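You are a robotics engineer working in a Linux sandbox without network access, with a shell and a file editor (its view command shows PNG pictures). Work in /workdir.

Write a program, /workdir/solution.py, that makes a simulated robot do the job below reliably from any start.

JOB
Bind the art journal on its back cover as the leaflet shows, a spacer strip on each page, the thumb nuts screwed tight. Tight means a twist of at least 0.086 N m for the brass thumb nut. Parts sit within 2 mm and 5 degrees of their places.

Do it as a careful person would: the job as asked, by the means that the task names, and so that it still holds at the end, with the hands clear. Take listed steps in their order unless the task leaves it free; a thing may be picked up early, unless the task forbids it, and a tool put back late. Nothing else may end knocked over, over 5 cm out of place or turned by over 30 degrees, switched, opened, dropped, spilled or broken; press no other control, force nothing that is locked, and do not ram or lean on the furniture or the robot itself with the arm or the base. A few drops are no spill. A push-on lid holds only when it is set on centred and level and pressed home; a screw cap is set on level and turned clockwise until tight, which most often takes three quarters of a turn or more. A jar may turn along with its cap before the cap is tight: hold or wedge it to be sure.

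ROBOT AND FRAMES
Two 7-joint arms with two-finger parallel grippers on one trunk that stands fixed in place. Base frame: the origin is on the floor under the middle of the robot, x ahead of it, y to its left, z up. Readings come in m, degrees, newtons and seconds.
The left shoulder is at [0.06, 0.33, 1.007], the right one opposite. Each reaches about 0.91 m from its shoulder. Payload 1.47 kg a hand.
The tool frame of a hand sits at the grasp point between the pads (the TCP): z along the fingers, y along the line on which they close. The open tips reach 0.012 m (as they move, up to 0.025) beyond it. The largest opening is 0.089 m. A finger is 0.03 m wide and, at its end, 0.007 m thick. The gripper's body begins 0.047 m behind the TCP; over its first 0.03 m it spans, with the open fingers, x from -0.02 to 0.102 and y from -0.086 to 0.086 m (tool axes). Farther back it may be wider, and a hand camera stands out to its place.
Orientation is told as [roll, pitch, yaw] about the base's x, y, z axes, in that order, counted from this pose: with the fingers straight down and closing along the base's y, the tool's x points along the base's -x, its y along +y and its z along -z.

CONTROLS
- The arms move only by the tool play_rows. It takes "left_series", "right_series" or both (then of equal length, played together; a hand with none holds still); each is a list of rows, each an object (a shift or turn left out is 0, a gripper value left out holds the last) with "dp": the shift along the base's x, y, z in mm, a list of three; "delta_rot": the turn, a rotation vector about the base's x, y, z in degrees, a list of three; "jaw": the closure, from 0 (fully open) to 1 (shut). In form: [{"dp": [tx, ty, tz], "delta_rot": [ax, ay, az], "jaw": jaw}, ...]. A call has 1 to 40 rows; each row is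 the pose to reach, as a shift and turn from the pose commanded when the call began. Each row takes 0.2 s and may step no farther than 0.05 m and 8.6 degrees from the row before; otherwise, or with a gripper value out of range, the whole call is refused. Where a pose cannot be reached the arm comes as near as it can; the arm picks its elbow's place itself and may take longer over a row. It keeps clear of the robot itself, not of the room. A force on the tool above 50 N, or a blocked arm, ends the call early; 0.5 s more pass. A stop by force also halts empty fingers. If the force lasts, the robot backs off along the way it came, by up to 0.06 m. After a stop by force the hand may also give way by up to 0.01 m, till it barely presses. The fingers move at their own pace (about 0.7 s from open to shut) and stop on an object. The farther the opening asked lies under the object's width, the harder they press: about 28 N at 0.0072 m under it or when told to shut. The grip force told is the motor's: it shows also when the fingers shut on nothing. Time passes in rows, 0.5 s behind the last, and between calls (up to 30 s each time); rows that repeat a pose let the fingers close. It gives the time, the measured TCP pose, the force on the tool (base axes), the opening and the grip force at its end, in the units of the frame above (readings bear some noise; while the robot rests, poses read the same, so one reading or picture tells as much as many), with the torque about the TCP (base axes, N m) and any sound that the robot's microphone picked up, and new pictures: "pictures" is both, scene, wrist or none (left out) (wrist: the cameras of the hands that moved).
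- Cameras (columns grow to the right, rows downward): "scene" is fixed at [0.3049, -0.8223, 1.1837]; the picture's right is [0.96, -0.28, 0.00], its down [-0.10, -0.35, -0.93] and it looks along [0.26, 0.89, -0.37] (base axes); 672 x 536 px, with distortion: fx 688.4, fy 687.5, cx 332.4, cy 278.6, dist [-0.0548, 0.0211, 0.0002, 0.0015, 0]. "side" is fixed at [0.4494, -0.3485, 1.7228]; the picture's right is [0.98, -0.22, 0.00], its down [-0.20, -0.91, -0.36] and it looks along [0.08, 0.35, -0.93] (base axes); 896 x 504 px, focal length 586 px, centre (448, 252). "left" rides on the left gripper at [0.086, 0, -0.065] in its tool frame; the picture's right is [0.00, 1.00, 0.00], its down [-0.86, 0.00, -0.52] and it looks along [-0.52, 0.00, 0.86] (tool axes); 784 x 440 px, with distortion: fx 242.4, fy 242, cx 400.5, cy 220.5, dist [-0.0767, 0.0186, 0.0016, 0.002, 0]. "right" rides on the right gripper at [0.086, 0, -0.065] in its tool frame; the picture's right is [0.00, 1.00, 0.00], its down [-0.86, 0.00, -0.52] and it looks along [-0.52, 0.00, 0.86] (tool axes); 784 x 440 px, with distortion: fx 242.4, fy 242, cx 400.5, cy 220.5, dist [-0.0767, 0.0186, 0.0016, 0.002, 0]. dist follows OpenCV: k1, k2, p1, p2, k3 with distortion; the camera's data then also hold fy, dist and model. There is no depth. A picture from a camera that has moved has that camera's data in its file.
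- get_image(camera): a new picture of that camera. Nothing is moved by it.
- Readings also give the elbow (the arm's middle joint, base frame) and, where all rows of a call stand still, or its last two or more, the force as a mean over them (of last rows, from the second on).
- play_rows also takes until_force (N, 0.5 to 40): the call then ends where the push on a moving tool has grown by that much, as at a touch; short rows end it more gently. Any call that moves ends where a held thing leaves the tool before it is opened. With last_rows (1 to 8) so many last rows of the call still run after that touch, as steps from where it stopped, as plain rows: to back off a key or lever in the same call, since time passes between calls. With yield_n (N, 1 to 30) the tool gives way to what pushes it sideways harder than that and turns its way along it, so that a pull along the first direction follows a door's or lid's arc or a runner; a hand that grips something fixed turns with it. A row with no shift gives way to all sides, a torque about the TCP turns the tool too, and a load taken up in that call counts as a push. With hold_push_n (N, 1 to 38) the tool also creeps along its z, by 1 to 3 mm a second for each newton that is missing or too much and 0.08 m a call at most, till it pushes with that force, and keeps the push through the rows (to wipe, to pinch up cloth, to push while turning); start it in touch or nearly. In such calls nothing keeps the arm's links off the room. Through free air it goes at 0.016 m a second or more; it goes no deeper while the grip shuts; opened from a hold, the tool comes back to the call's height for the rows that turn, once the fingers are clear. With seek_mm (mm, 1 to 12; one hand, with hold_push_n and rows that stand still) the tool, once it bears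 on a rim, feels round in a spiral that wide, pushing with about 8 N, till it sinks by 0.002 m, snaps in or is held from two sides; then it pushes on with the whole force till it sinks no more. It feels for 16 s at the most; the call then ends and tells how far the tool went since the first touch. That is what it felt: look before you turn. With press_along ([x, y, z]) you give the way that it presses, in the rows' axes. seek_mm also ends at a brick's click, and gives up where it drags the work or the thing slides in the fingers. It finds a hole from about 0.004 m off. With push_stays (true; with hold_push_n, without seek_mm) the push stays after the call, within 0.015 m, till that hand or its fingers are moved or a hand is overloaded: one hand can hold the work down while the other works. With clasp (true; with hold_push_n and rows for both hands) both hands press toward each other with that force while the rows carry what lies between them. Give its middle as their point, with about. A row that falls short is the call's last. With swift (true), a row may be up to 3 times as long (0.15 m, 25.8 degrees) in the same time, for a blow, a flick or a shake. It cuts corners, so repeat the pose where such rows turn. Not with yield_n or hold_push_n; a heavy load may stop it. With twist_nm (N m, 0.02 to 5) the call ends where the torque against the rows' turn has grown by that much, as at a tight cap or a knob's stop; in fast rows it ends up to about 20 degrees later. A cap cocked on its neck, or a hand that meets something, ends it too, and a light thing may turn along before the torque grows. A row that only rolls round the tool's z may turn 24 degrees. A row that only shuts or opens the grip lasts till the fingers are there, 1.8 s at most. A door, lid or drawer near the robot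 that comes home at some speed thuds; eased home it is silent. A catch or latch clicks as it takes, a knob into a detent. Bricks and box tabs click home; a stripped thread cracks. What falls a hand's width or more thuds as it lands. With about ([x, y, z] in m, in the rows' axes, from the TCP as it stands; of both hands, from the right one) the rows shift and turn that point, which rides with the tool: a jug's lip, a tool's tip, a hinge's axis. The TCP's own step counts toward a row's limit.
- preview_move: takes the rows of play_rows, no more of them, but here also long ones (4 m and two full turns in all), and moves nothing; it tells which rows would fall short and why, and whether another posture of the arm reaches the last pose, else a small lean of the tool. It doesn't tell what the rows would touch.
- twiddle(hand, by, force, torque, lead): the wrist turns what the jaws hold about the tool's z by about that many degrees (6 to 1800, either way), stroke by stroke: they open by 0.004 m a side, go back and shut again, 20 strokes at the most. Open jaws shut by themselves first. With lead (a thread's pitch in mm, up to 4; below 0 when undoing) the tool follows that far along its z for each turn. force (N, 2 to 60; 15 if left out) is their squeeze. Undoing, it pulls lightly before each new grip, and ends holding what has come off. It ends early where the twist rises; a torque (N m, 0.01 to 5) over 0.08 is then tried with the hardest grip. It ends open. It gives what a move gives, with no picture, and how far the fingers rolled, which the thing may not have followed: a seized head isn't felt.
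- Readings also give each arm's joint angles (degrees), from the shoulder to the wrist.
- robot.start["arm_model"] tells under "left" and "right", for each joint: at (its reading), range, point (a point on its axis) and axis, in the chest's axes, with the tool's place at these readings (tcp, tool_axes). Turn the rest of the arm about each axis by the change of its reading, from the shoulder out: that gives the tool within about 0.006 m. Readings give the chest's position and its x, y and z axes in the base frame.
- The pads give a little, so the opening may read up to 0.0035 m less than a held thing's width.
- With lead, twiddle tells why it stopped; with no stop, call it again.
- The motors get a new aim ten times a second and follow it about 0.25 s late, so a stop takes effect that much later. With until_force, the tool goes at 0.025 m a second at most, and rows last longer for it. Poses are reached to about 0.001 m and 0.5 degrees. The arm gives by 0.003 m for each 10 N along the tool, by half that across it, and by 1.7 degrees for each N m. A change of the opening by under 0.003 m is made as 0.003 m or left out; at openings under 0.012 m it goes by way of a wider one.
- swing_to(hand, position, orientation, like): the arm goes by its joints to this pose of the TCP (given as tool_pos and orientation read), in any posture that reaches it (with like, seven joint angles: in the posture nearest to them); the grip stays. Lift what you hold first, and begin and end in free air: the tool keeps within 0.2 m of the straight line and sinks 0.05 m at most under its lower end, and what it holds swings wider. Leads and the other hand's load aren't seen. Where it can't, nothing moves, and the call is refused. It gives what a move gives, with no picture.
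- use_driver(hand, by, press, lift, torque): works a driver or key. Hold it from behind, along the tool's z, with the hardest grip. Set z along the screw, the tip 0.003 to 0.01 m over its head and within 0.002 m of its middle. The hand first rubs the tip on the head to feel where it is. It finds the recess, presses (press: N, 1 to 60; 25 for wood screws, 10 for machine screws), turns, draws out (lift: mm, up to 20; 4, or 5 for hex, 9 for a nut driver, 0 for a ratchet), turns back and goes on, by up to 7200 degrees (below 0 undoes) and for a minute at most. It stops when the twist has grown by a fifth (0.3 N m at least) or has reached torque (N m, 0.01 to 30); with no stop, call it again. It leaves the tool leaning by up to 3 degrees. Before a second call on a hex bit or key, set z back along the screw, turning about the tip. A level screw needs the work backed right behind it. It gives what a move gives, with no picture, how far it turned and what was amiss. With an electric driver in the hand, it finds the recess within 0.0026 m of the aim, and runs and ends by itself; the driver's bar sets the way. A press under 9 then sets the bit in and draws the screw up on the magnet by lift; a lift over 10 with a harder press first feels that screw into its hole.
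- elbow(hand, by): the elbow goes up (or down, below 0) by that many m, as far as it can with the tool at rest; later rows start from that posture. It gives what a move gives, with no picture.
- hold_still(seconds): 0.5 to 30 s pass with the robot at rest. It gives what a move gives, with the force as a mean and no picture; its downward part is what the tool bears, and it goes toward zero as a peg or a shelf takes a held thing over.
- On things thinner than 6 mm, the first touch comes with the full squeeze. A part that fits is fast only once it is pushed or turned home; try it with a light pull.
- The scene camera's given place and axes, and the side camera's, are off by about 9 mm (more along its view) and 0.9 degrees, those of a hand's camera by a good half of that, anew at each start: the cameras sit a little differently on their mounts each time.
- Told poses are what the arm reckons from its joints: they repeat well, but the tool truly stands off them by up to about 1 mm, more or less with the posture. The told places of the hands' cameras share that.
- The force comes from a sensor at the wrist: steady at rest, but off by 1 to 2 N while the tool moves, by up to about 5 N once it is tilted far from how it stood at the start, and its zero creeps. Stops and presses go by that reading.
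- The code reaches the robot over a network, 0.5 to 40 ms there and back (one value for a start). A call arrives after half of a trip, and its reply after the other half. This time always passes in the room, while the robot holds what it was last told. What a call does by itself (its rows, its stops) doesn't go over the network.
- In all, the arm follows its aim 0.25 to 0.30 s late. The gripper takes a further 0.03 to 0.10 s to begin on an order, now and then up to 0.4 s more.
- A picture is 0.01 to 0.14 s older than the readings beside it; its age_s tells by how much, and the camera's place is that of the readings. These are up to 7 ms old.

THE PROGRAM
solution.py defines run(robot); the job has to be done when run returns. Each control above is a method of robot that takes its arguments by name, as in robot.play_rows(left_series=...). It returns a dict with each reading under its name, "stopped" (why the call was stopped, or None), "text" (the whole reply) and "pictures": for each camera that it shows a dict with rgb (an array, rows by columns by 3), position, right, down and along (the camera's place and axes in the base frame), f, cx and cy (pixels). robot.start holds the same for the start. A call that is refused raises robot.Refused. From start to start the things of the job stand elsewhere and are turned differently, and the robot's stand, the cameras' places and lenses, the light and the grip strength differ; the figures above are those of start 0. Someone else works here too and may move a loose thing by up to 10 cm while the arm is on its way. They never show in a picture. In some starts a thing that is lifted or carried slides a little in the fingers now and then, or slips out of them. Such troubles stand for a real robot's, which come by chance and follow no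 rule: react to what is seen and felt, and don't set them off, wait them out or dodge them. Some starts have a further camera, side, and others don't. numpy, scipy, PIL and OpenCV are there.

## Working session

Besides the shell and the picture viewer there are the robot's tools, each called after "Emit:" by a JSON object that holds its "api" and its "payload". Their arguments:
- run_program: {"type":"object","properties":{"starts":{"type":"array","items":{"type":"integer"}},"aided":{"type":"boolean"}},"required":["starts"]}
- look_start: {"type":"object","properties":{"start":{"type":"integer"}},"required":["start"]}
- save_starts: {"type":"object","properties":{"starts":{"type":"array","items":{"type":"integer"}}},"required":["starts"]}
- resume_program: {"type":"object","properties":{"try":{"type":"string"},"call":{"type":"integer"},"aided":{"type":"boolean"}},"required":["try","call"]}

Start 0 reads:
time: 0.0
left_tool_pos: [0.4384, 0.1491, 1.0109]
left_orientation: [0.0, 0.0, 0.0]
left_wrist_force: [0.0, 0.0, 0.0]
left_wrist_torque: [0.0, 0.0, 0.0]
left_gripper_width: 0.089
left_gripper_force: 0.0
left_joint angles: [39.8, -11.4, -13.1, 121.5, -2.8, 69.6, -152.1]
left_elbow: [0.0618, 0.344, 1.3039]
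right_tool_pos: [0.4026, -0.2281, 1.0363]
right_orientation: [0.0, -0.1, -0.1]
right_wrist_force: [0.0, 0.0, 0.0]
right_wrist_torque: [0.0, 0.0, 0.0]
right_gripper_width: 0.089
right_gripper_force: 0.1
right_joint angles: [77.1, -38.0, -45.9, 127.2, -26.5, 82.2, -138.1]
right_elbow: [0.063, -0.4859, 1.26]
chest position: [-0.0, 0.0001, 1.0072]
chest axes: [[1.0, 0.0, 0.0], [0.0, 1.0, 0.0], [0.0, 0.0, 1.0]]
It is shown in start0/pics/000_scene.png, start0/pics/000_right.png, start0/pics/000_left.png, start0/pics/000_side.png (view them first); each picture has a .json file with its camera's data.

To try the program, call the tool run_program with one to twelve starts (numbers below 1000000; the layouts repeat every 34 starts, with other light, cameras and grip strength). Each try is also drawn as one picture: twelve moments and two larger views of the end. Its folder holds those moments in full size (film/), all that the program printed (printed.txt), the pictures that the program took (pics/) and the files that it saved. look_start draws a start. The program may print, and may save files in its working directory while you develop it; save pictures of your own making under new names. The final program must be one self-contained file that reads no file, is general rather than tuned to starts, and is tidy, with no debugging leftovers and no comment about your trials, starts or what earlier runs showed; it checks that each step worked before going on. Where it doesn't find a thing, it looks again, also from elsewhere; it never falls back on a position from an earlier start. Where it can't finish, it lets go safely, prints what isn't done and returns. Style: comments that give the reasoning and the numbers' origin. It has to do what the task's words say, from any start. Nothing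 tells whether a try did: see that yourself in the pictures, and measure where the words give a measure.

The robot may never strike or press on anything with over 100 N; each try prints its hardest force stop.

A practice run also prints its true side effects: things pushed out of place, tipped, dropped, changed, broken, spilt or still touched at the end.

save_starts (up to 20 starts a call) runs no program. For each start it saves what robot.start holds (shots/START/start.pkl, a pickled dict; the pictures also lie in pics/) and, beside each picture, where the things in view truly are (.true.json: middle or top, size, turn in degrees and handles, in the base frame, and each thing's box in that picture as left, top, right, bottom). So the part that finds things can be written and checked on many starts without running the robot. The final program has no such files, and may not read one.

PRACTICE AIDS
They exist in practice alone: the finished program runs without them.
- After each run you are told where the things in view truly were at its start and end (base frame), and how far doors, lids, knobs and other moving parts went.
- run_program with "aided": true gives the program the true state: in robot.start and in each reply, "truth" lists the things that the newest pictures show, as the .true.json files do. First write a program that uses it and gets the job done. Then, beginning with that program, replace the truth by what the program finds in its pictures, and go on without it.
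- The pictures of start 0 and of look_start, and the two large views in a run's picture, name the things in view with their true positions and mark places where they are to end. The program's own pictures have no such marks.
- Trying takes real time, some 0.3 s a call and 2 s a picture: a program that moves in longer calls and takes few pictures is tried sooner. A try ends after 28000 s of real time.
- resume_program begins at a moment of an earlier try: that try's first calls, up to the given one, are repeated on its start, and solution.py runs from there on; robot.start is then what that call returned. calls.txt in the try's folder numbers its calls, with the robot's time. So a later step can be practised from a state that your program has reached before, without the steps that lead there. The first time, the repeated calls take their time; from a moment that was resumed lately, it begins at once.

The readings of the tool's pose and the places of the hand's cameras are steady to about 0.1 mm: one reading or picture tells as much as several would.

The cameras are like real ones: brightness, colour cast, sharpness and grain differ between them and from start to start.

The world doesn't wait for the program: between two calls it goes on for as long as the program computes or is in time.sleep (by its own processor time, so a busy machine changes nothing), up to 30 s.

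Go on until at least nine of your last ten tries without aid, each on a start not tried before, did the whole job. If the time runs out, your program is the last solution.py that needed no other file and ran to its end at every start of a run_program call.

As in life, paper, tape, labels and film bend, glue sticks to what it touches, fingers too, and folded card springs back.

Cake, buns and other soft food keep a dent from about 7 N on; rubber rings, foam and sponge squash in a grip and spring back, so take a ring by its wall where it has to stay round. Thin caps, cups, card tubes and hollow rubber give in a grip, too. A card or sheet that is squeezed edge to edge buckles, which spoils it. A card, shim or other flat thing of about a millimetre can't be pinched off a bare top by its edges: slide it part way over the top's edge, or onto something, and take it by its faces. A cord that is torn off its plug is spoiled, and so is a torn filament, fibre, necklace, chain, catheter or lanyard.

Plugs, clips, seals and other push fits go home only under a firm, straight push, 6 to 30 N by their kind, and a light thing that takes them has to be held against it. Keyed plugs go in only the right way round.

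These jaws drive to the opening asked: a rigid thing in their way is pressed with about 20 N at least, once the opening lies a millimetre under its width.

```bash
cd /workdir; ls -laR . | head -60; for f in start0/pics/*.json; do echo $f; cat $f; echo; done
```

```text
.:
total 16
drwxr-xr-x  4 agent agent 4096 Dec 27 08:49 .
drwxr-xr-x 22 root  root  4096 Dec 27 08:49 ..
drwxr-xr-x  2 agent agent 4096 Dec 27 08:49 pics
drwxr-xr-x  3 agent agent 4096 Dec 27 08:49 start0

./pics:
total 8
drwxr-xr-x 2 agent agent 4096 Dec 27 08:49 .
drwxr-xr-x 4 agent agent 4096 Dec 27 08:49 ..

./start0:
total 12
drwxr-xr-x 3 agent agent 4096 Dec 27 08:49 .
drwxr-xr-x 4 agent agent 4096 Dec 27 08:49 ..
drwxr-xr-x 2 agent agent 4096 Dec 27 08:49 pics

./start0/pics:
total 2240
drwxr-xr-x 2 agent agent   4096 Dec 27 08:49 .
drwxr-xr-x 3 agent agent   4096 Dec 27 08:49 ..
-rw-r--r-- 1 agent agent    272 Jan  1  1970 000_left.json
-rw-r--r-- 1 agent agent 491661 Jan  1  1970 000_left.png
-rw-r--r-- 1 agent agent    274 Jan  1  1970 000_right.json
-rw-r--r-- 1 agent agent 478926 Jan  1  1970 000_right.png
-rw-r--r-- 1 agent agent    276 Jan  1  1970 000_scene.json
-rw-r--r-- 1 agent agent 518557 Jan  1  1970 000_scene.png
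-rw-r--r-- 1 agent agent    198 Jan  1  1970 000_side.json
-rw-r--r-- 1 agent agent 770362 Jan  1  1970 000_side.png
start0/pics/000_left.json
{"position": [0.3517, 0.1486, 1.0756], "right": [0.0002, 1.0, 0.0006], "down": [0.8555, -0.0005, 0.5178], "along": [0.5178, 0.0004, -0.8555], "f": 242.4, "cx": 400.5, "cy": 220.5, "fy": 242.0, "dist": [-0.0767, 0.0186, 0.0016, 0.002, 0], "model": "radial", "age_s": 0.113}
start0/pics/000_right.json
{"position": [0.3159, -0.2281, 1.1015], "right": [0.0011, 1.0, 0.0003], "down": [0.8551, -0.0012, 0.5185], "along": [0.5185, -0.0003, -0.8551], "f": 242.4, "cx": 400.5, "cy": 220.5, "fy": 242.0, "dist": [-0.0767, 0.0186, 0.0016, 0.002, 0], "model": "radial", "age_s": 0.131}
start0/pics/000_scene.json
{"position": [0.3049, -0.8223, 1.1837], "right": [0.9606, -0.2779, 0.0], "down": [-0.102, -0.3527, -0.9302], "along": [0.2585, 0.8935, -0.3671], "f": 688.4, "cx": 332.4, "cy": 278.6, "fy": 687.5, "dist": [-0.0548, 0.0211, 0.0002, 0.0015, 0], "model": "radial", "age_s": 0.114}
start0/pics/000_side.json
{"position": [0.4494, -0.3485, 1.7228], "right": [0.9758, -0.2187, 0.0], "down": [-0.2038, -0.9094, -0.3626], "along": [0.0793, 0.3538, -0.932], "f": 586.4, "cx": 448.0, "cy": 252.0, "age_s": 0.123}
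```

View /workdir/start0/pics/000_scene.png

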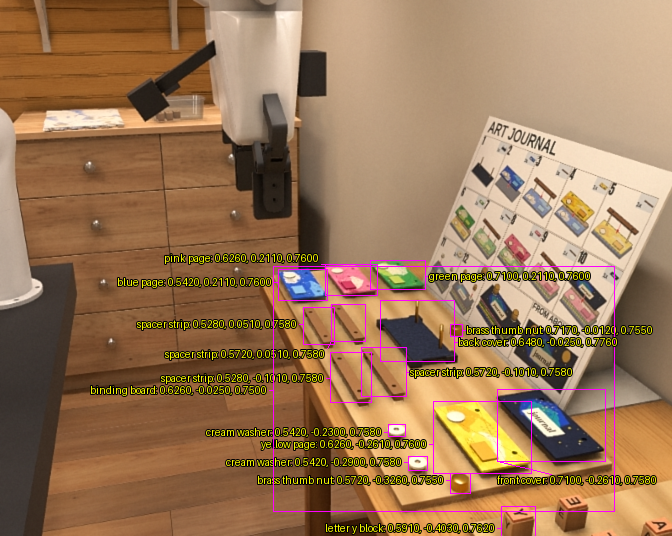

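View /workdir/start0/pics/000_right.png

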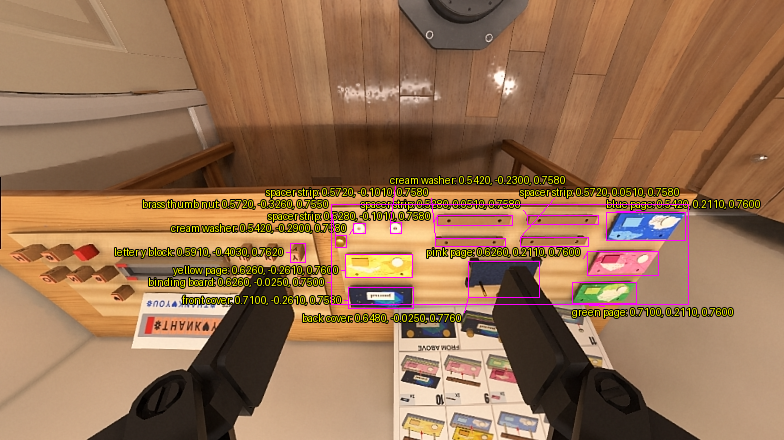

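View /workdir/start0/pics/000_left.png

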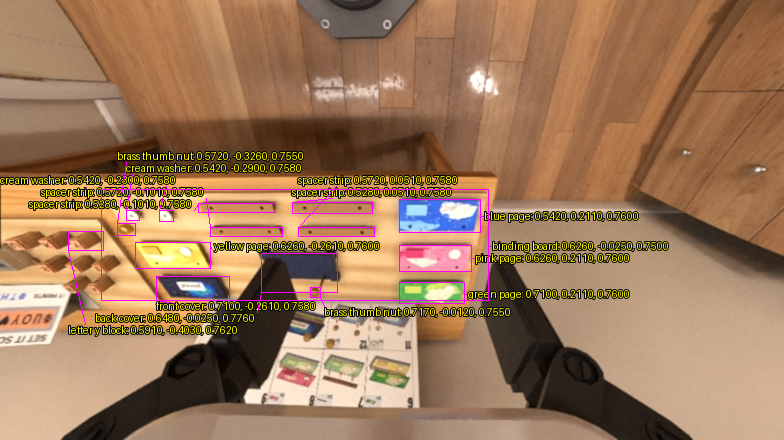

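View /workdir/start0/pics/000_side.png

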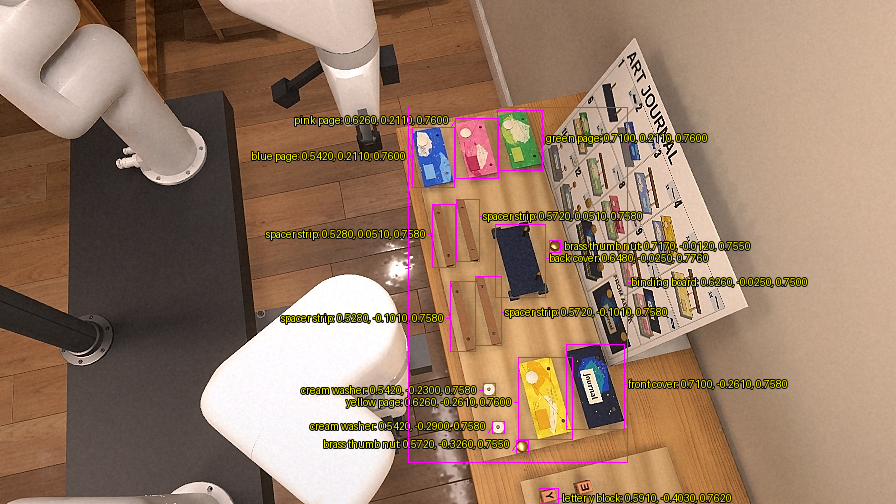

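Emit:
{"api": "save_starts", "payload": {"starts": [0,1,2,3,4,5,6,7,8,9,10,11,12,13,14,15,16,17,18,19]}}

```text
shots/0: start.pkl, pics/000_scene.true.json, pics/000_right.true.json, pics/000_left.true.json, pics/000_side.true.json
shots/1: start.pkl, pics/000_scene.true.json, pics/000_right.true.json, pics/000_left.true.json, pics/000_side.true.json
shots/2: start.pkl, pics/000_scene.true.json, pics/000_right.true.json, pics/000_left.true.json, pics/000_side.true.json
shots/3: start.pkl, pics/000_scene.true.json, pics/000_right.true.json, pics/000_left.true.json, pics/000_side.true.json
shots/4: start.pkl, pics/000_scene.true.json, pics/000_right.true.json, pics/000_left.true.json, pics/000_side.true.json
shots/5: start.pkl, pics/000_scene.true.json, pics/000_right.true.json, pics/000_left.true.json, pics/000_side.true.json
shots/6: start.pkl, pics/000_scene.true.json, pics/000_right.true.json, pics/000_left.true.json, pics/000_side.true.json
shots/7: start.pkl, pics/000_scene.true.json, pics/000_right.true.json, pics/000_left.true.json, pics/000_side.true.json
shots/8: start.pkl, pics/000_scene.true.json, pics/000_right.true.json, pics/000_left.true.json, pics/000_side.true.json
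shots/9: start.pkl, pics/000_scene.true.json, pics/000_right.true.json, pics/000_left.true.json, pics/000_side.true.json
shots/10: start.pkl, pics/000_scene.true.json, pics/000_right.true.json, pics/000_left.true.json, pics/000_side.true.json
shots/11: start.pkl, pics/000_scene.true.json, pics/000_right.true.json, pics/000_left.true.json, pics/000_side.true.json
shots/12: start.pkl, pics/000_scene.true.json, pics/000_right.true.json, pics/000_left.true.json, pics/000_side.true.json
shots/13: start.pkl, pics/000_scene.true.json, pics/000_right.true.json, pics/000_left.true.json, pics/000_side.true.json
shots/14: start.pkl, pics/000_scene.true.json, pics/000_right.true.json, pics/000_left.true.json, pics/000_side.true.json
shots/15: start.pkl, pics/000_scene.true.json, pics/000_right.true.json, pics/000_left.true.json, pics/000_side.true.json
shots/16: start.pkl, pics/000_scene.true.json, pics/000_right.true.json, pics/000_left.true.json, pics/000_side.true.json
shots/17: start.pkl, pics/000_scene.true.json, pics/000_right.true.json, pics/000_left.true.json, pics/000_side.true.json
shots/18: start.pkl, pics/000_scene.true.json, pics/000_right.true.json, pics/000_left.true.json, pics/000_side.true.json
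shots/19: start.pkl, pics/000_scene.true.json, pics/000_right.true.json, pics/000_left.true.json, pics/000_side.true.json
```

```bash
cd /workdir; nproc; free -g; python3 -c "import cv2, scipy, numpy, PIL, sys; print(cv2.__version__, scipy.__version__, numpy.__version__, PIL.__version__, sys.version)"; pip list 2>/dev/null
```

```text
2
               total        used        free      shared  buff/cache   available
Mem:               3           0           3           0           0           3
Swap:              0           0           0
4.12.0 1.16.1 2.3.5 12.3.0 3.13.15 (main, Aug  5 2026, 12:25:43) [GCC 15.3.0]
```

Emit:
{"api": "save_starts", "payload": {"starts": [20,21,22,23,24,25,26,27,28,29,30,31,32,33]}}

```text
shots/20: start.pkl, pics/000_scene.true.json, pics/000_right.true.json, pics/000_left.true.json, pics/000_side.true.json
shots/21: start.pkl, pics/000_scene.true.json, pics/000_right.true.json, pics/000_left.true.json, pics/000_side.true.json
shots/22: start.pkl, pics/000_scene.true.json, pics/000_right.true.json, pics/000_left.true.json, pics/000_side.true.json
shots/23: start.pkl, pics/000_scene.true.json, pics/000_right.true.json, pics/000_left.true.json, pics/000_side.true.json
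shots/24: start.pkl, pics/000_scene.true.json, pics/000_right.true.json, pics/000_left.true.json, pics/000_side.true.json
shots/25: start.pkl, pics/000_scene.true.json, pics/000_right.true.json, pics/000_left.true.json, pics/000_side.true.json
shots/26: start.pkl, pics/000_scene.true.json, pics/000_right.true.json, pics/000_left.true.json, pics/000_side.true.json
shots/27: start.pkl, pics/000_scene.true.json, pics/000_right.true.json, pics/000_left.true.json, pics/000_side.true.json
shots/28: start.pkl, pics/000_scene.true.json, pics/000_right.true.json, pics/000_left.true.json, pics/000_side.true.json
shots/29: start.pkl, pics/000_scene.true.json, pics/000_right.true.json, pics/000_left.true.json, pics/000_side.true.json
shots/30: start.pkl, pics/000_scene.true.json, pics/000_right.true.json, pics/000_left.true.json, pics/000_side.true.json
shots/31: start.pkl, pics/000_scene.true.json, pics/000_right.true.json, pics/000_left.true.json, pics/000_side.true.json
shots/32: start.pkl, pics/000_scene.true.json, pics/000_right.true.json, pics/000_left.true.json, pics/000_side.true.json
shots/33: start.pkl, pics/000_scene.true.json, pics/000_right.true.json, pics/000_left.true.json, pics/000_side.true.json
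```

```bash
cd /workdir; ls shots/0 shots/0/pics; cat shots/0/pics/000_side.true.json; python3 -c "
import pickle
s=pickle.load(open('shots/0/start.pkl','rb'))
for k,v in s.items():
    if k=='pictures':
        for c,p in v.items(): print(c,{a:(b.shape if a=='rgb' else b) for a,b in p.items()})
    else: print(k,repr(v))
"
```

```text
shots/0:
pics
start.pkl

shots/0/pics:
000_left.json
000_left.png
000_left.true.json
000_right.json
000_right.png
000_right.true.json
000_scene.json
000_scene.png
000_scene.true.json
000_side.json
000_side.png
000_side.true.json
{"time_s": 0.0, "things": [{"name": "blue page", "centre": [0.542, 0.211, 0.76], "size": [0.12, 0.055, 0.005], "yaw": -90.0, "tilt": 0, "foot_top_z": [0.757, 0.762], "box": [412, 127, 454, 187]}, {"name": "spacer strip", "centre": [0.528, 0.051, 0.758], "size": [0.12, 0.015, 0.003], "yaw": -90.0, "tilt": 0, "foot_top_z": [0.757, 0.76], "box": [432, 204, 455, 267]}, {"name": "yellow page", "centre": [0.626, -0.261, 0.76], "size": [0.12, 0.055, 0.005], "yaw": -90.0, "tilt": 0, "foot_top_z": [0.757, 0.762], "box": [518, 357, 572, 439]}, {"name": "spacer strip", "centre": [0.528, -0.101, 0.758], "size": [0.12, 0.015, 0.003], "yaw": -90.0, "tilt": 0, "foot_top_z": [0.757, 0.76], "box": [450, 281, 475, 351]}, {"name": "green page", "centre": [0.71, 0.211, 0.76], "size": [0.12, 0.055, 0.005], "yaw": -90.0, "tilt": 0, "foot_top_z": [0.757, 0.762], "box": [497, 110, 542, 170]}, {"name": "spacer strip", "centre": [0.572, 0.051, 0.758], "size": [0.12, 0.015, 0.003], "yaw": -90.0, "tilt": 0, "foot_top_z": [0.757, 0.76], "box": [456, 199, 479, 261]}, {"name": "pink page", "centre": [0.626, 0.211, 0.76], "size": [0.12, 0.055, 0.005], "yaw": -90.0, "tilt": 0, "foot_top_z": [0.757, 0.762], "box": [455, 118, 498, 178]}, {"name":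 "spacer strip", "centre": [0.572, -0.101, 0.758], "size": [0.12, 0.015, 0.003], "yaw": -90.0, "tilt": 0, "foot_top_z": [0.757, 0.76], "box": [475, 276, 501, 345]}, {"name": "front cover", "centre": [0.71, -0.261, 0.758], "size": [0.126, 0.058, 0.003], "yaw": -90.0, "tilt": 0, "foot_top_z": [0.757, 0.76], "box": [566, 344, 624, 429]}, {"name": "cream washer", "centre": [0.542, -0.23, 0.758], "size": [0.019, 0.019, 0.003], "yaw": -90.0, "tilt": 0, "foot_top_z": [0.757, 0.76], "box": [483, 383, 495, 395]}, {"name": "cream washer", "centre": [0.542, -0.29, 0.758], "size": [0.019, 0.019, 0.003], "yaw": -90.0, "tilt": 0, "foot_top_z": [0.757, 0.76], "box": [492, 421, 504, 433]}, {"name": "brass thumb nut", "centre": [0.717, -0.012, 0.755], "size": [0.018, 0.018, 0.012], "yaw": -136.0, "tilt": 0, "foot_top_z": [0.749, 0.761], "box": [549, 240, 560, 252]}, {"name": "brass thumb nut", "centre": [0.572, -0.326, 0.755], "size": [0.018, 0.018, 0.012], "yaw": 106.0, "tilt": 0, "foot_top_z": [0.749, 0.761], "box": [516, 440, 528, 453]}, {"name": "binding board", "centre": [0.626, -0.025, 0.75], "size": [0.62, 0.236, 0.02], "yaw": -90.0, "tilt": 0, "foot_top_z": [0.74, 0.76], "box": [408, 107, 627, 462]}, {"name": "back cover", "centre": [0.648, -0.025, 0.776], "size": [0.126, 0.058, 0.038], "yaw": -90.0, "tilt": 0, "foot_top_z": [0.757, 0.795], "box": [495, 224, 545, 297]}, {"name": "letter y block", "centre": [0.591, -0.403, 0.762], "size": [0.016, 0.022, 0.027], "yaw": -90.0, "tilt": 0, "foot_top_z": [0.749, 0.776], "box": [539, 488, 558, 503]}]}stopped None
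text 'time: 0.0\nleft_tool_pos: [0.4384, 0.1491, 1.0109]\nleft_orientation: [0.0, 0.0, 0.0]\nleft_wrist_force: [0.0, 0.0, 0.0]\nleft_wrist_torque: [0.0, 0.0, 0.0]\nleft_gripper_width: 0.089\nleft_gripper_force: 0.0\nleft_joint angles: [39.8, -11.4, -13.1, 121.5, -2.8, 69.6, -152.1]\nleft_elbow: [0.0618, 0.344, 1.3039]\nright_tool_pos: [0.4026, -0.2281, 1.0363]\nright_orientation: [0.0, -0.1, -0.1]\nright_wrist_force: [0.0, 0.0, 0.0]\nright_wrist_torque: [0.0, 0.0, 0.0]\nright_gripper_width: 0.089\nright_gripper_force: 0.1\nright_joint angles: [77.1, -38.0, -45.9, 127.2, -26.5, 82.2, -138.1]\nright_elbow: [0.063, -0.4859, 1.26]\nchest position: [-0.0, 0.0001, 1.0072]\nchest axes: [[1.0, 0.0, 0.0], [0.0, 1.0, 0.0], [0.0, 0.0, 1.0]]'
time 0.0
left_tool_pos [0.4384, 0.1491, 1.0109]
left_orientation [0.0, 0.0, 0.0]
left_wrist_force [0.0, 0.0, 0.0]
left_wrist_torque [0.0, 0.0, 0.0]
left_gripper_width 0.089
left_gripper_force 0.0
left_joint angles [39.8, -11.4, -13.1, 121.5, -2.8, 69.6, -152.1]
left_elbow [0.0618, 0.344, 1.3039]
right_tool_pos [0.4026, -0.2281, 1.0363]
right_orientation [0.0, -0.1, -0.1]
right_wrist_force [0.0, 0.0, 0.0]
right_wrist_torque [0.0, 0.0, 0.0]
right_gripper_width 0.089
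right_gripper_force 0.1
right_joint angles [77.1, -38.0, -45.9, 127.2, -26.5, 82.2, -138.1]
right_elbow [0.063, -0.4859, 1.26]
chest position [-0.0, 0.0001, 1.0072]
chest axes [[1.0, 0.0, 0.0], [0.0, 1.0, 0.0], [0.0, 0.0, 1.0]]
scene {'position': array([ 0.3049, -0.8223,  1.1837]), 'right': array([ 0.9606, -0.2779,  0.    ]), 'down': array([-0.102 , -0.3527, -0.9302]), 'along': array([ 0.2585,  0.8935, -0.3671]), 'f': 688.4, 'cx': 332.4, 'cy': 278.6, 'fy': 687.5, 'dist': array([-0.0548,  0.0211,  0.0002,  0.0015,  0.    ]), 'model': 'radial', 'age_s': 0.114, 'rgb': (536, 672, 3)}
right {'position': array([ 0.3159, -0.2281,  1.1015]), 'right': array([1.1e-03, 1.0e+00, 3.0e-04]), 'down': array([ 0.8551, -0.0012,  0.5185]), 'along': array([ 5.185e-01, -3.000e-04, -8.551e-01]), 'f': 242.4, 'cx': 400.5, 'cy': 220.5, 'fy': 242.0, 'dist': array([-0.0767,  0.0186,  0.0016,  0.002 ,  0.    ]), 'model': 'radial', 'age_s': 0.131, 'rgb': (440, 784, 3)}
left {'position': array([0.3517, 0.1486, 1.0756]), 'right': array([2.e-04, 1.e+00, 6.e-04]), 'down': array([ 8.555e-01, -5.000e-04,  5.178e-01]), 'along': array([ 5.178e-01,  4.000e-04, -8.555e-01]), 'f': 242.4, 'cx': 400.5, 'cy': 220.5, 'fy': 242.0, 'dist': array([-0.0767,  0.0186,  0.0016,  0.002 ,  0.    ]), 'model': 'radial', 'age_s': 0.113, 'rgb': (440, 784, 3)}
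side {'position': array([ 0.4494, -0.3485,  1.7228]), 'right': array([ 0.9758, -0.2187,  0.    ]), 'down': array([-0.2038, -0.9094, -0.3626]), 'along': array([ 0.0793,  0.3538, -0.932 ]), 'f': 586.4, 'cx': 448.0, 'cy': 252.0, 'age_s': 0.123, 'rgb': (504, 896, 3)}
arm_model {'left': {'at': [39.84, -11.39, -13.15, 121.48, -2.75, 69.62, -152.09], 'range': [[-175.0, 175.0], [-116.0, 118.0], [-175.0, 175.0], [-3.0, 181.0], [-175.0, 175.0], [-95.0, 178.0], [-175.0, 175.0]], 'point': [[0.06, 0.33, 0.0], [0.06, 0.33, 0.0], [0.0156, 0.3671, 0.2872], [0.0617, 0.3441, 0.2973], [0.371, 0.1846, 0.2507], [0.371, 0.1846, 0.2507], [0.4382, 0.149, 0.1538]], 'axis': [[0.0, 0.0, -1.0], [0.6407, 0.7678, 0.0], [0.1517, -0.1265, -0.9803], [0.4526, 0.8906, -0.0449], [-0.8286, 0.4387, 0.3479], [0.468, 0.8838, 0.0001], [-0.0004, 0.0001, 1.0]], 'slides': [False, False, False, False, False, False, False], 'tcp': [0.4383, 0.149, 0.004], 'tool_axes': [[-1.0, -0.0001, -0.0004], [-0.0001, 1.0, -0.0001], [0.0004, -0.0001, -1.0]]}, 'right': {'at': [77.15, -37.96, -45.89, 127.19, -26.53, 82.16, -138.05], 'range': [[-175.0, 175.0], [-116.0, 118.0], [-175.0, 175.0], [-3.0, 181.0], [-175.0, 175.0], [-95.0, 178.0], [-175.0, 175.0]], 'point': [[0.06, -0.33, 0.0], [0.06, -0.33, 0.0], [0.0199, -0.5057, 0.231], [0.0631, -0.486, 0.2535], [0.3458, -0.2789, 0.2758], [0.3458, -0.2789, 0.2758], [0.4025, -0.2282, 0.1789]], 'axis': [[0.0, 0.0, 1.0], [-0.9749, 0.2225, 0.0], [-0.1369, -0.5997, 0.7884], [-0.5526, 0.7068, 0.4417], [0.7377, 0.6614, -0.1354], [-0.6677, 0.7445, -0.001], [0.0013, -0.0001, -1.0]], 'slides': [False, False, False, False, False, False, False], 'tcp': [0.4027, -0.2282, 0.0291], 'tool_axes': [[-1.0, 0.001, -0.0013], [0.001, 1.0, -0.0001], [0.0013, -0.0001, -1.0]]}}
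```

```bash
cd /workdir; mkdir -p tools view; cat > tools/summ.py <<'E'
import json,glob,pickle,sys,numpy as np
for i in range(34):
    th={}
    s=pickle.load(open(f'shots/{i}/start.pkl','rb'))
    for f in glob.glob(f'shots/{i}/pics/*.true.json'):
        for t in json.load(open(f))['things']:
            th[(t['name'],tuple(t['centre']))]=t
    b=[t for t in th.values() if t['name']=='binding board'][0]
    print('==',i,list(s['pictures']),'board',b['centre'],b['size'],b['yaw'],'L',s['left_tool_pos'],'R',s['right_tool_pos'], s['chest position'])
    a=np.radians(b['yaw']);R=np.array([[np.cos(a),np.sin(a)],[-np.sin(a),np.cos(a)]])
    if i<int(sys.argv[1]):
      for k in sorted(th):
        t=th[k]
        if t is b: continue
        uv=R@(np.array(t['centre'][:2])-b['centre'][:2])
        print('   ',t['name'],np.round(uv,3),t['size'],round(t['yaw']-b['yaw']),t['tilt'],np.round(np.array(t['foot_top_z'])-b['foot_top_z'][0],3), {a:c for a,c in t.items() if a not in('name','centre','size','yaw','tilt','foot_top_z','box')})
E
python3 tools/summ.py 5
```

```text
== 0 ['scene', 'right', 'left', 'side'] board [0.626, -0.025, 0.75] [0.62, 0.236, 0.02] -90.0 L [0.4384, 0.1491, 1.0109] R [0.4026, -0.2281, 1.0363] [-0.0, 0.0001, 1.0072]
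    back cover [0.    0.022] [0.126, 0.058, 0.038] 0 0 [0.017 0.055] {}
    blue page [-0.236 -0.084] [0.12, 0.055, 0.005] 0 0 [0.017 0.022] {}
    brass thumb nut [ 0.301 -0.054] [0.018, 0.018, 0.012] 196 0 [0.009 0.021] {}
    brass thumb nut [-0.013  0.091] [0.018, 0.018, 0.012] -46 0 [0.009 0.021] {}
    cream washer [ 0.265 -0.084] [0.019, 0.019, 0.003] 0 0 [0.017 0.02 ] {}
    cream washer [ 0.205 -0.084] [0.019, 0.019, 0.003] 0 0 [0.017 0.02 ] {}
    front cover [0.236 0.084] [0.126, 0.058, 0.003] 0 0 [0.017 0.02 ] {}
    green page [-0.236  0.084] [0.12, 0.055, 0.005] 0 0 [0.017 0.022] {}
    letter y block [ 0.378 -0.035] [0.016, 0.022, 0.027] 0 0 [0.009 0.036] {}
    pink page [-0.236  0.   ] [0.12, 0.055, 0.005] 0 0 [0.017 0.022] {}
    spacer strip [ 0.076 -0.098] [0.12, 0.015, 0.003] 0 0 [0.017 0.02 ] {}
    spacer strip [-0.076 -0.098] [0.12, 0.015, 0.003] 0 0 [0.017 0.02 ] {}
    spacer strip [ 0.076 -0.054] [0.12, 0.015, 0.003] 0 0 [0.017 0.02 ] {}
    spacer strip [-0.076 -0.054] [0.12, 0.015, 0.003] 0 0 [0.017 0.02 ] {}
    yellow page [ 0.236 -0.   ] [0.12, 0.055, 0.005] 0 0 [0.017 0.022] {}
== 1 ['scene', 'right', 'left', 'side'] board [0.626, 0.025, 0.75] [0.62, 0.236, 0.02] -90.0 L [0.423, 0.1881, 1.0265] R [0.4222, -0.1889, 1.077] [0.0, -0.0002, 1.0071]
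    back cover [0.    0.022] [0.126, 0.058, 0.038] 0 0 [0.017 0.055] {}
    blue page [-0.236 -0.084] [0.12, 0.055, 0.005] 0 0 [0.017 0.022] {}
    brass thumb nut [-0.051  0.076] [0.018, 0.018, 0.012] -74 0 [0.009 0.021] {}
    brass thumb nut [0.053 0.082] [0.018, 0.018, 0.012] 121 0 [0.009 0.021] {}
    cream washer [ 0.265 -0.084] [0.019, 0.019, 0.003] 0 0 [0.017 0.02 ] {}
    cream washer [ 0.205 -0.084] [0.019, 0.019, 0.003] 0 0 [0.017 0.02 ] {}
    front cover [0.236 0.084] [0.126, 0.058, 0.003] 0 0 [0.017 0.02 ] {}
    green page [-0.236  0.084] [0.12, 0.055, 0.005] 0 0 [0.017 0.022] {}
    letter y block [ 0.378 -0.035] [0.016, 0.022, 0.027] 0 0 [0.009 0.036] {}
    pink page [-0.236  0.   ] [0.12, 0.055, 0.005] 0 0 [0.017 0.022] {}
    spacer strip [ 0.076 -0.098] [0.12, 0.015, 0.003] 0 0 [0.017 0.02 ] {}
    spacer strip [-0.076 -0.098] [0.12, 0.015, 0.003] 0 0 [0.017 0.02 ] {}
    spacer strip [ 0.076 -0.054] [0.12, 0.015, 0.003] 0 0 [0.017 0.02 ] {}
    spacer strip [-0.076 -0.054] [0.12, 0.015, 0.003] 0 0 [0.017 0.02 ] {}
    yellow page [ 0.236 -0.   ] [0.12, 0.055, 0.005] 0 0 [0.017 0.022] {}Traceback (most recent call last):
  File "/workdir/tools/summ.py", line 8, in <module>
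    b=[t for t in th.values() if t['name']=='binding board'][0]
      ~~~~~~~~~~~~~~~~~~~~~~~~~~~~~~~~~~~~~~~~~~~~~~~~~~~~~~^^^
IndexError: list index out of range
```

```bash
cd /workdir; cat > tools/summ.py <<'E'
import json,glob,pickle,sys,numpy as np
for i in range(34):
    th={}
    s=pickle.load(open(f'shots/{i}/start.pkl','rb'))
    for f in glob.glob(f'shots/{i}/pics/*.true.json'):
        for t in json.load(open(f))['things']:
            th[(t['name'],tuple(t['centre']))]=t
    bs=[t for t in th.values() if t['name']=='back cover']
    if not bs: print(i,'none',sorted(set(k[0] for k in th)));continue
    b=bs[0]
    print('==',i,''.join(k[:2] for k in s['pictures']),'back',b['centre'],b['size'],b['yaw'],b['foot_top_z'],[ (t['centre'],t['size']) for t in th.values() if t['name']=='binding board'])
    a=np.radians(b['yaw']);R=np.array([[np.cos(a),np.sin(a)],[-np.sin(a),np.cos(a)]])
    out=[]
    for k in sorted(th):
        t=th[k]
        if t is b or 'board' in t['name'] or 'letter' in t['name']: continue
        uv=R@(np.array(t['centre'][:2])-b['centre'][:2])
        out.append(f"{t['name'].replace(' ','')[:7]}({uv[0]*1000:.0f},{uv[1]*1000:.0f}"+(f",{round(t['yaw']-b['yaw'])}" if 'nut' not in t['name'] and round(t['yaw']-b['yaw']) else '')+')')
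    if i<int(sys.argv[1]): print('    ',' '.join(out))
E
python3 tools/summ.py 34
```

```text
== 0 scrilesi back [0.648, -0.025, 0.776] [0.126, 0.058, 0.038] -90.0 [0.757, 0.795] [([0.626, -0.025, 0.75], [0.62, 0.236, 0.02])]
     bluepag(-236,-106) brassth(301,-76) brassth(-13,69) creamwa(265,-106) creamwa(205,-106) frontco(236,62) greenpa(-236,62) pinkpag(-236,-22) spacers(76,-120) spacers(-76,-120) spacers(76,-76) spacers(-76,-76) yellowp(236,-22)
== 1 scrilesi back [0.648, 0.025, 0.776] [0.126, 0.058, 0.038] -90.0 [0.757, 0.795] [([0.626, 0.025, 0.75], [0.62, 0.236, 0.02])]
     bluepag(-236,-106) brassth(-51,54) brassth(53,60) creamwa(265,-106) creamwa(205,-106) frontco(236,62) greenpa(-236,62) pinkpag(-236,-22) spacers(76,-120) spacers(-76,-120) spacers(76,-76) spacers(-76,-76) yellowp(236,-22)
2 none ['blue page', 'brass thumb nut', 'cream washer', 'front cover', 'green page', 'letter e block', 'letter k block', 'letter y block', 'pink page', 'spacer strip', 'yellow page']
== 3 scrilesi back [0.648, 0.025, 0.776] [0.126, 0.058, 0.038] -90.0 [0.757, 0.795] [([0.626, 0.025, 0.75], [0.62, 0.236, 0.02])]
     bluepag(-236,-106) brassth(114,50) brassth(-30,59) creamwa(265,-106) creamwa(205,-106) frontco(236,62) greenpa(-236,62) pinkpag(-236,-22) spacers(76,-120) spacers(-76,-120) spacers(76,-76) spacers(-76,-76) yellowp(236,-22)
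== 4 scrilesi back [0.648, 0.025, 0.776] [0.126, 0.058, 0.038] -90.0 [0.757, 0.795] [([0.626, 0.025, 0.75], [0.62, 0.236, 0.02])]
     bluepag(-236,-106) brassth(-95,50) brassth(30,54) creamwa(265,-106) creamwa(205,-106) frontco(236,62) greenpa(-236,62) pinkpag(-236,-22) spacers(76,-120) spacers(-76,-120) spacers(76,-76) spacers(-76,-76) yellowp(236,-22)
5 none ['blue page', 'brass thumb nut', 'cream washer', 'front cover', 'green page', 'letter e block', 'letter k block', 'letter y block', 'pink page', 'spacer strip', 'yellow page']
== 6 scrilesi back [0.648, -0.075, 0.776] [0.126, 0.058, 0.038] -90.0 [0.757, 0.795] [([0.626, -0.075, 0.75], [0.62, 0.236, 0.02])]
     bluepag(-236,-106) brassth(115,50) brassth(68,58) creamwa(265,-106) creamwa(205,-106) frontco(236,62) greenpa(-236,62) pinkpag(-236,-22) spacers(76,-120) spacers(-76,-120) spacers(76,-76) spacers(-76,-76) yellowp(236,-22)
== 7 scrilesi back [0.648, -0.125, 0.776] [0.126, 0.058, 0.038] -90.0 [0.757, 0.795] [([0.626, -0.125, 0.75], [0.62, 0.236, 0.02])]
     bluepag(-236,-106) brassth(88,-6) brassth(-131,35) creamwa(265,-106) creamwa(205,-106) frontco(236,62) greenpa(-236,62) journal(0,171) pinkpag(-236,-22) spacers(76,-120) spacers(-76,-120) spacers(76,-76) spacers(-76,-76) yellowp(236,-22)
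8 none ['binding board', 'blue page', 'brass thumb nut', 'cream washer', 'front cover', 'green page', 'letter k block', 'letter y block', 'pink page', 'spacer strip', 'yellow page']
== 9 scrilesi back [0.698, -0.075, 0.776] [0.126, 0.058, 0.038] -90.0 [0.757, 0.795] [([0.676, -0.075, 0.75], [0.62, 0.236, 0.02])]
     bluepag(-236,-106) brassth(-110,-24) brassth(72,67) creamwa(265,-106) creamwa(205,-106) frontco(236,62) greenpa(-236,62) pinkpag(-236,-22) spacers(76,-120) spacers(-76,-120) spacers(76,-76) spacers(-76,-76) yellowp(236,-22)
== 10 scrilesi back [0.698, -0.025, 0.776] [0.126, 0.058, 0.038] -90.0 [0.757, 0.795] [([0.676, -0.025, 0.75], [0.62, 0.236, 0.02])]
     bluepag(-236,-106) brassth(-123,-8) brassth(-91,10) creamwa(265,-106) creamwa(205,-106) frontco(236,62) greenpa(-236,62) pinkpag(-236,-22) spacers(76,-120) spacers(-76,-120) spacers(76,-76) spacers(-76,-76) yellowp(236,-22)
== 11 scrilesi back [0.748, 0.025, 0.776] [0.126, 0.058, 0.038] -90.0 [0.757, 0.795] [([0.726, 0.025, 0.75], [0.62, 0.236, 0.02])]
     bluepag(-236,-106) brassth(172,-121) brassth(-121,-44) creamwa(265,-106) creamwa(205,-106) frontco(236,62) greenpa(-236,62) pinkpag(-236,-22) spacers(76,-120) spacers(-76,-120) spacers(76,-76) spacers(-76,-76) yellowp(236,-22)
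== 12 scrilesi back [0.698, -0.025, 0.776] [0.126, 0.058, 0.038] -90.0 [0.757, 0.795] [([0.676, -0.025, 0.75], [0.62, 0.236, 0.02])]
     bluepag(-236,-106) brassth(-102,-34) brassth(-107,34) creamwa(265,-106) creamwa(205,-106) frontco(236,62) greenpa(-236,62) pinkpag(-236,-22) spacers(76,-120) spacers(-76,-120) spacers(76,-76) spacers(-76,-76) yellowp(236,-22)
== 13 scrilesi back [0.648, -0.025, 0.776] [0.126, 0.058, 0.038] -90.0 [0.757, 0.795] [([0.626, -0.025, 0.75], [0.62, 0.236, 0.02])]
     bluepag(-236,-106) brassth(-88,-43) brassth(104,28) creamwa(265,-106) creamwa(205,-106) frontco(236,62) greenpa(-236,62) pinkpag(-236,-22) spacers(76,-120) spacers(-76,-120) spacers(76,-76) spacers(-76,-76) yellowp(236,-22)
== 14 scrilesi back [0.648, 0.075, 0.776] [0.126, 0.058, 0.038] -90.0 [0.757, 0.795] [([0.626, 0.075, 0.75], [0.62, 0.236, 0.02])]
     bluepag(-236,-106) brassth(-106,26) brassth(-40,56) creamwa(265,-106) creamwa(205,-106) frontco(236,62) greenpa(-236,62) pinkpag(-236,-22) spacers(76,-120) spacers(-76,-120) spacers(76,-76) spacers(-76,-76) yellowp(236,-22)
15 none ['blue page', 'brass thumb nut', 'cream washer', 'front cover', 'green page', 'letter e block', 'letter k block', 'letter y block', 'pink page', 'spacer strip', 'yellow page']
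16 none ['blue page', 'brass thumb nut', 'cream washer', 'front cover', 'green page', 'letter e block', 'letter k block', 'letter y block', 'pink page', 'spacer strip', 'yellow page']
17 none ['blue page', 'brass thumb nut', 'cream washer', 'front cover', 'green page', 'letter y block', 'pink page', 'spacer strip', 'yellow page']
== 18 scrilesi back [0.698, -0.075, 0.776] [0.126, 0.058, 0.038] -90.0 [0.757, 0.795] [([0.676, -0.075, 0.75], [0.62, 0.236, 0.02])]
     bluepag(-236,-106) brassth(333,-123) brassth(-88,-28) creamwa(265,-106) creamwa(205,-106) frontco(236,62) greenpa(-236,62) pinkpag(-236,-22) spacers(76,-120) spacers(-76,-120) spacers(76,-76) spacers(-76,-76) yellowp(236,-22)
== 19 scrilesi back [0.698, -0.075, 0.776] [0.126, 0.058, 0.038] -90.0 [0.757, 0.795] [([0.676, -0.075, 0.75], [0.62, 0.236, 0.02])]
     bluepag(-236,-106) brassth(-70,58) brassth(-17,66) creamwa(265,-106) creamwa(205,-106) frontco(236,62) greenpa(-236,62) pinkpag(-236,-22) spacers(76,-120) spacers(-76,-120) spacers(76,-76) spacers(-76,-76) yellowp(236,-22)
== 20 scrilesi back [0.698, 0.025, 0.776] [0.126, 0.058, 0.038] -90.0 [0.757, 0.795] [([0.676, 0.025, 0.75], [0.62, 0.236, 0.02])]
     bluepag(-236,-106) brassth(-102,32) brassth(23,62) creamwa(265,-106) creamwa(205,-106) frontco(236,62) greenpa(-236,62) pinkpag(-236,-22) spacers(76,-120) spacers(-76,-120) spacers(76,-76) spacers(-76,-76) yellowp(236,-22)
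== 21 scrilesi back [0.648, -0.025, 0.776] [0.126, 0.058, 0.038] -90.0 [0.757, 0.795] [([0.626, -0.025, 0.75], [0.62, 0.236, 0.02])]
     bluepag(-236,-106) brassth(-94,20) brassth(-41,73) creamwa(265,-106) creamwa(205,-106) frontco(236,62) greenpa(-236,62) pinkpag(-236,-22) spacers(76,-120) spacers(-76,-120) spacers(76,-76) spacers(-76,-76) yellowp(236,-22)
== 22 scrilesi back [0.648, 0.075, 0.776] [0.126, 0.058, 0.038] -90.0 [0.757, 0.795] [([0.626, 0.075, 0.75], [0.62, 0.236, 0.02])]
     bluepag(-236,-106) brassth(-109,-37) brassth(85,75) creamwa(265,-106) creamwa(205,-106) frontco(236,62) greenpa(-236,62) pinkpag(-236,-22) spacers(76,-120) spacers(-76,-120) spacers(76,-76) spacers(-76,-76) yellowp(236,-22)
23 none ['blue page', 'brass thumb nut', 'cream washer', 'front cover', 'green page', 'pink page', 'spacer strip', 'yellow page']
24 none ['blue page', 'brass thumb nut', 'cream washer', 'front cover', 'green page', 'letter e block', 'letter k block', 'letter y block', 'pink page', 'spacer strip', 'yellow page']
== 25 scrilesi back [0.698, 0.025, 0.776] [0.126, 0.058, 0.038] -90.0 [0.757, 0.795] [([0.676, 0.025, 0.75], [0.62, 0.236, 0.02])]
     bluepag(-236,-106) brassth(307,-98) brassth(2,53) creamwa(265,-106) creamwa(205,-106) frontco(236,62) greenpa(-236,62) pinkpag(-236,-22) spacers(76,-120) spacers(-76,-120) spacers(76,-76) spacers(-76,-76) yellowp(236,-22)
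== 26 scrilesi back [0.648, -0.075, 0.776] [0.126, 0.058, 0.038] -90.0 [0.757, 0.795] [([0.626, -0.075, 0.75], [0.62, 0.236, 0.02])]
     bluepag(-236,-106) brassth(340,-125) brassth(106,63) creamwa(265,-106) creamwa(205,-106) frontco(236,62) greenpa(-236,62) journal(-2,176) pinkpag(-236,-22) spacers(76,-120) spacers(-76,-120) spacers(76,-76) spacers(-76,-76) yellowp(236,-22)
27 none ['blue page', 'brass thumb nut', 'cream washer', 'front cover', 'green page', 'letter e block', 'letter k block', 'letter y block', 'pink page', 'spacer strip', 'yellow page']
== 28 scrilesi back [0.648, 0.025, 0.776] [0.126, 0.058, 0.038] -90.0 [0.757, 0.795] [([0.626, 0.025, 0.75], [0.62, 0.236, 0.02])]
     bluepag(-236,-106) brassth(-11,72) brassth(286,148) creamwa(265,-106) creamwa(205,-106) frontco(236,62) greenpa(-236,62) pinkpag(-236,-22) spacers(76,-120) spacers(-76,-120) spacers(76,-76) spacers(-76,-76) yellowp(236,-22)
== 29 scrilesi back [0.698, -0.025, 0.776] [0.126, 0.058, 0.038] -90.0 [0.757, 0.795] [([0.676, -0.025, 0.75], [0.62, 0.236, 0.02])]
     bluepag(-236,-106) brassth(-6,64) brassth(-284,131) creamwa(265,-106) creamwa(205,-106) frontco(236,62) greenpa(-236,62) pinkpag(-236,-22) spacers(76,-120) spacers(-76,-120) spacers(76,-76) spacers(-76,-76) yellowp(236,-22)
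== 30 scrilesi back [0.648, -0.075, 0.776] [0.126, 0.058, 0.038] -90.0 [0.757, 0.795] [([0.626, -0.075, 0.75], [0.62, 0.236, 0.02])]
     bluepag(-236,-106) brassth(96,-41) brassth(-106,-34) creamwa(265,-106) creamwa(205,-106) frontco(236,62) greenpa(-236,62) pinkpag(-236,-22) spacers(76,-120) spacers(-76,-120) spacers(76,-76) spacers(-76,-76) yellowp(236,-22)
== 31 scrilesi back [0.648, -0.125, 0.776] [0.126, 0.058, 0.038] -90.0 [0.757, 0.795] [([0.626, -0.125, 0.75], [0.62, 0.236, 0.02])]
     bluepag(-236,-106) brassth(125,32) brassth(-268,180) creamwa(265,-106) creamwa(205,-106) frontco(236,62) greenpa(-236,62) pinkpag(-236,-22) spacers(76,-120) spacers(-76,-120) spacers(76,-76) spacers(-76,-76) yellowp(236,-22)
== 32 scrilesi back [0.648, 0.025, 0.776] [0.126, 0.058, 0.038] -90.0 [0.757, 0.795] [([0.626, 0.025, 0.75], [0.62, 0.236, 0.02])]
     bluepag(-236,-106) brassth(130,45) brassth(-75,69) creamwa(265,-106) creamwa(205,-106) frontco(236,62) greenpa(-236,62) pinkpag(-236,-22) spacers(76,-120) spacers(-76,-120) spacers(76,-76) spacers(-76,-76) yellowp(236,-22)
== 33 scrilesi back [0.698, -0.025, 0.776] [0.126, 0.058, 0.038] -90.0 [0.757, 0.795] [([0.676, -0.025, 0.75], [0.62, 0.236, 0.02])]
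     bluepag(-236,-106) brassth(158,-152) brassth(151,22) creamwa(265,-106) creamwa(205,-106) frontco(236,62) greenpa(-236,62) pinkpag(-236,-22) spacers(76,-120) spacers(-76,-120) spacers(76,-76) spacers(-76,-76) yellowp(236,-22)
```

```bash
cd /workdir; cat > tools/mont.py <<'E'
import sys,cv2,numpy as np
def mont(files,out,cols,scale=1.0,crop=None):
    ims=[]
    for f in files:
        im=cv2.imread(f)
        if im is None: continue
        if crop: im=im[crop[1]:crop[3],crop[0]:crop[2]]
        im=cv2.resize(im,None,fx=scale,fy=scale,interpolation=cv2.INTER_AREA if scale<1 else cv2.INTER_CUBIC)
        cv2.putText(im,f.replace('/pics/','/')[-28:],(3,14),0,0.45,(0,255,255),1)
        ims.append(im)
    h=max(i.shape[0] for i in ims);w=max(i.shape[1] for i in ims)
    rows=(len(ims)+cols-1)//cols
    M=np.zeros((rows*h,cols*w,3),np.uint8)
    for k,i in enumerate(ims): M[k//cols*h:k//cols*h+i.shape[0],k%cols*w:k%cols*w+i.shape[1]]=i
    cv2.imwrite(out,M)
if __name__=='__main__':
    import argparse
    p=argparse.ArgumentParser();p.add_argument('files',nargs='+');p.add_argument('-o',default='view/m.png');p.add_argument('-c',type=int,default=3);p.add_argument('-s',type=float,default=1);p.add_argument('--crop',type=int,nargs=4)
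    a=p.parse_args();mont(a.files,a.o,a.c,a.s,a.crop)
E
python3 tools/mont.py shots/{1,2,5,7,8,11,15,23,31}/pics/000_scene.png -c 3 -s 0.9 -o view/m1.png; python3 tools/mont.py shots/{1,2,5,7,11,23}/pics/000_side.png -c 2 -s 0.9 -o view/m2.png; ls shots/*/pics/000_side.png | wc -l
```

```text
34
```

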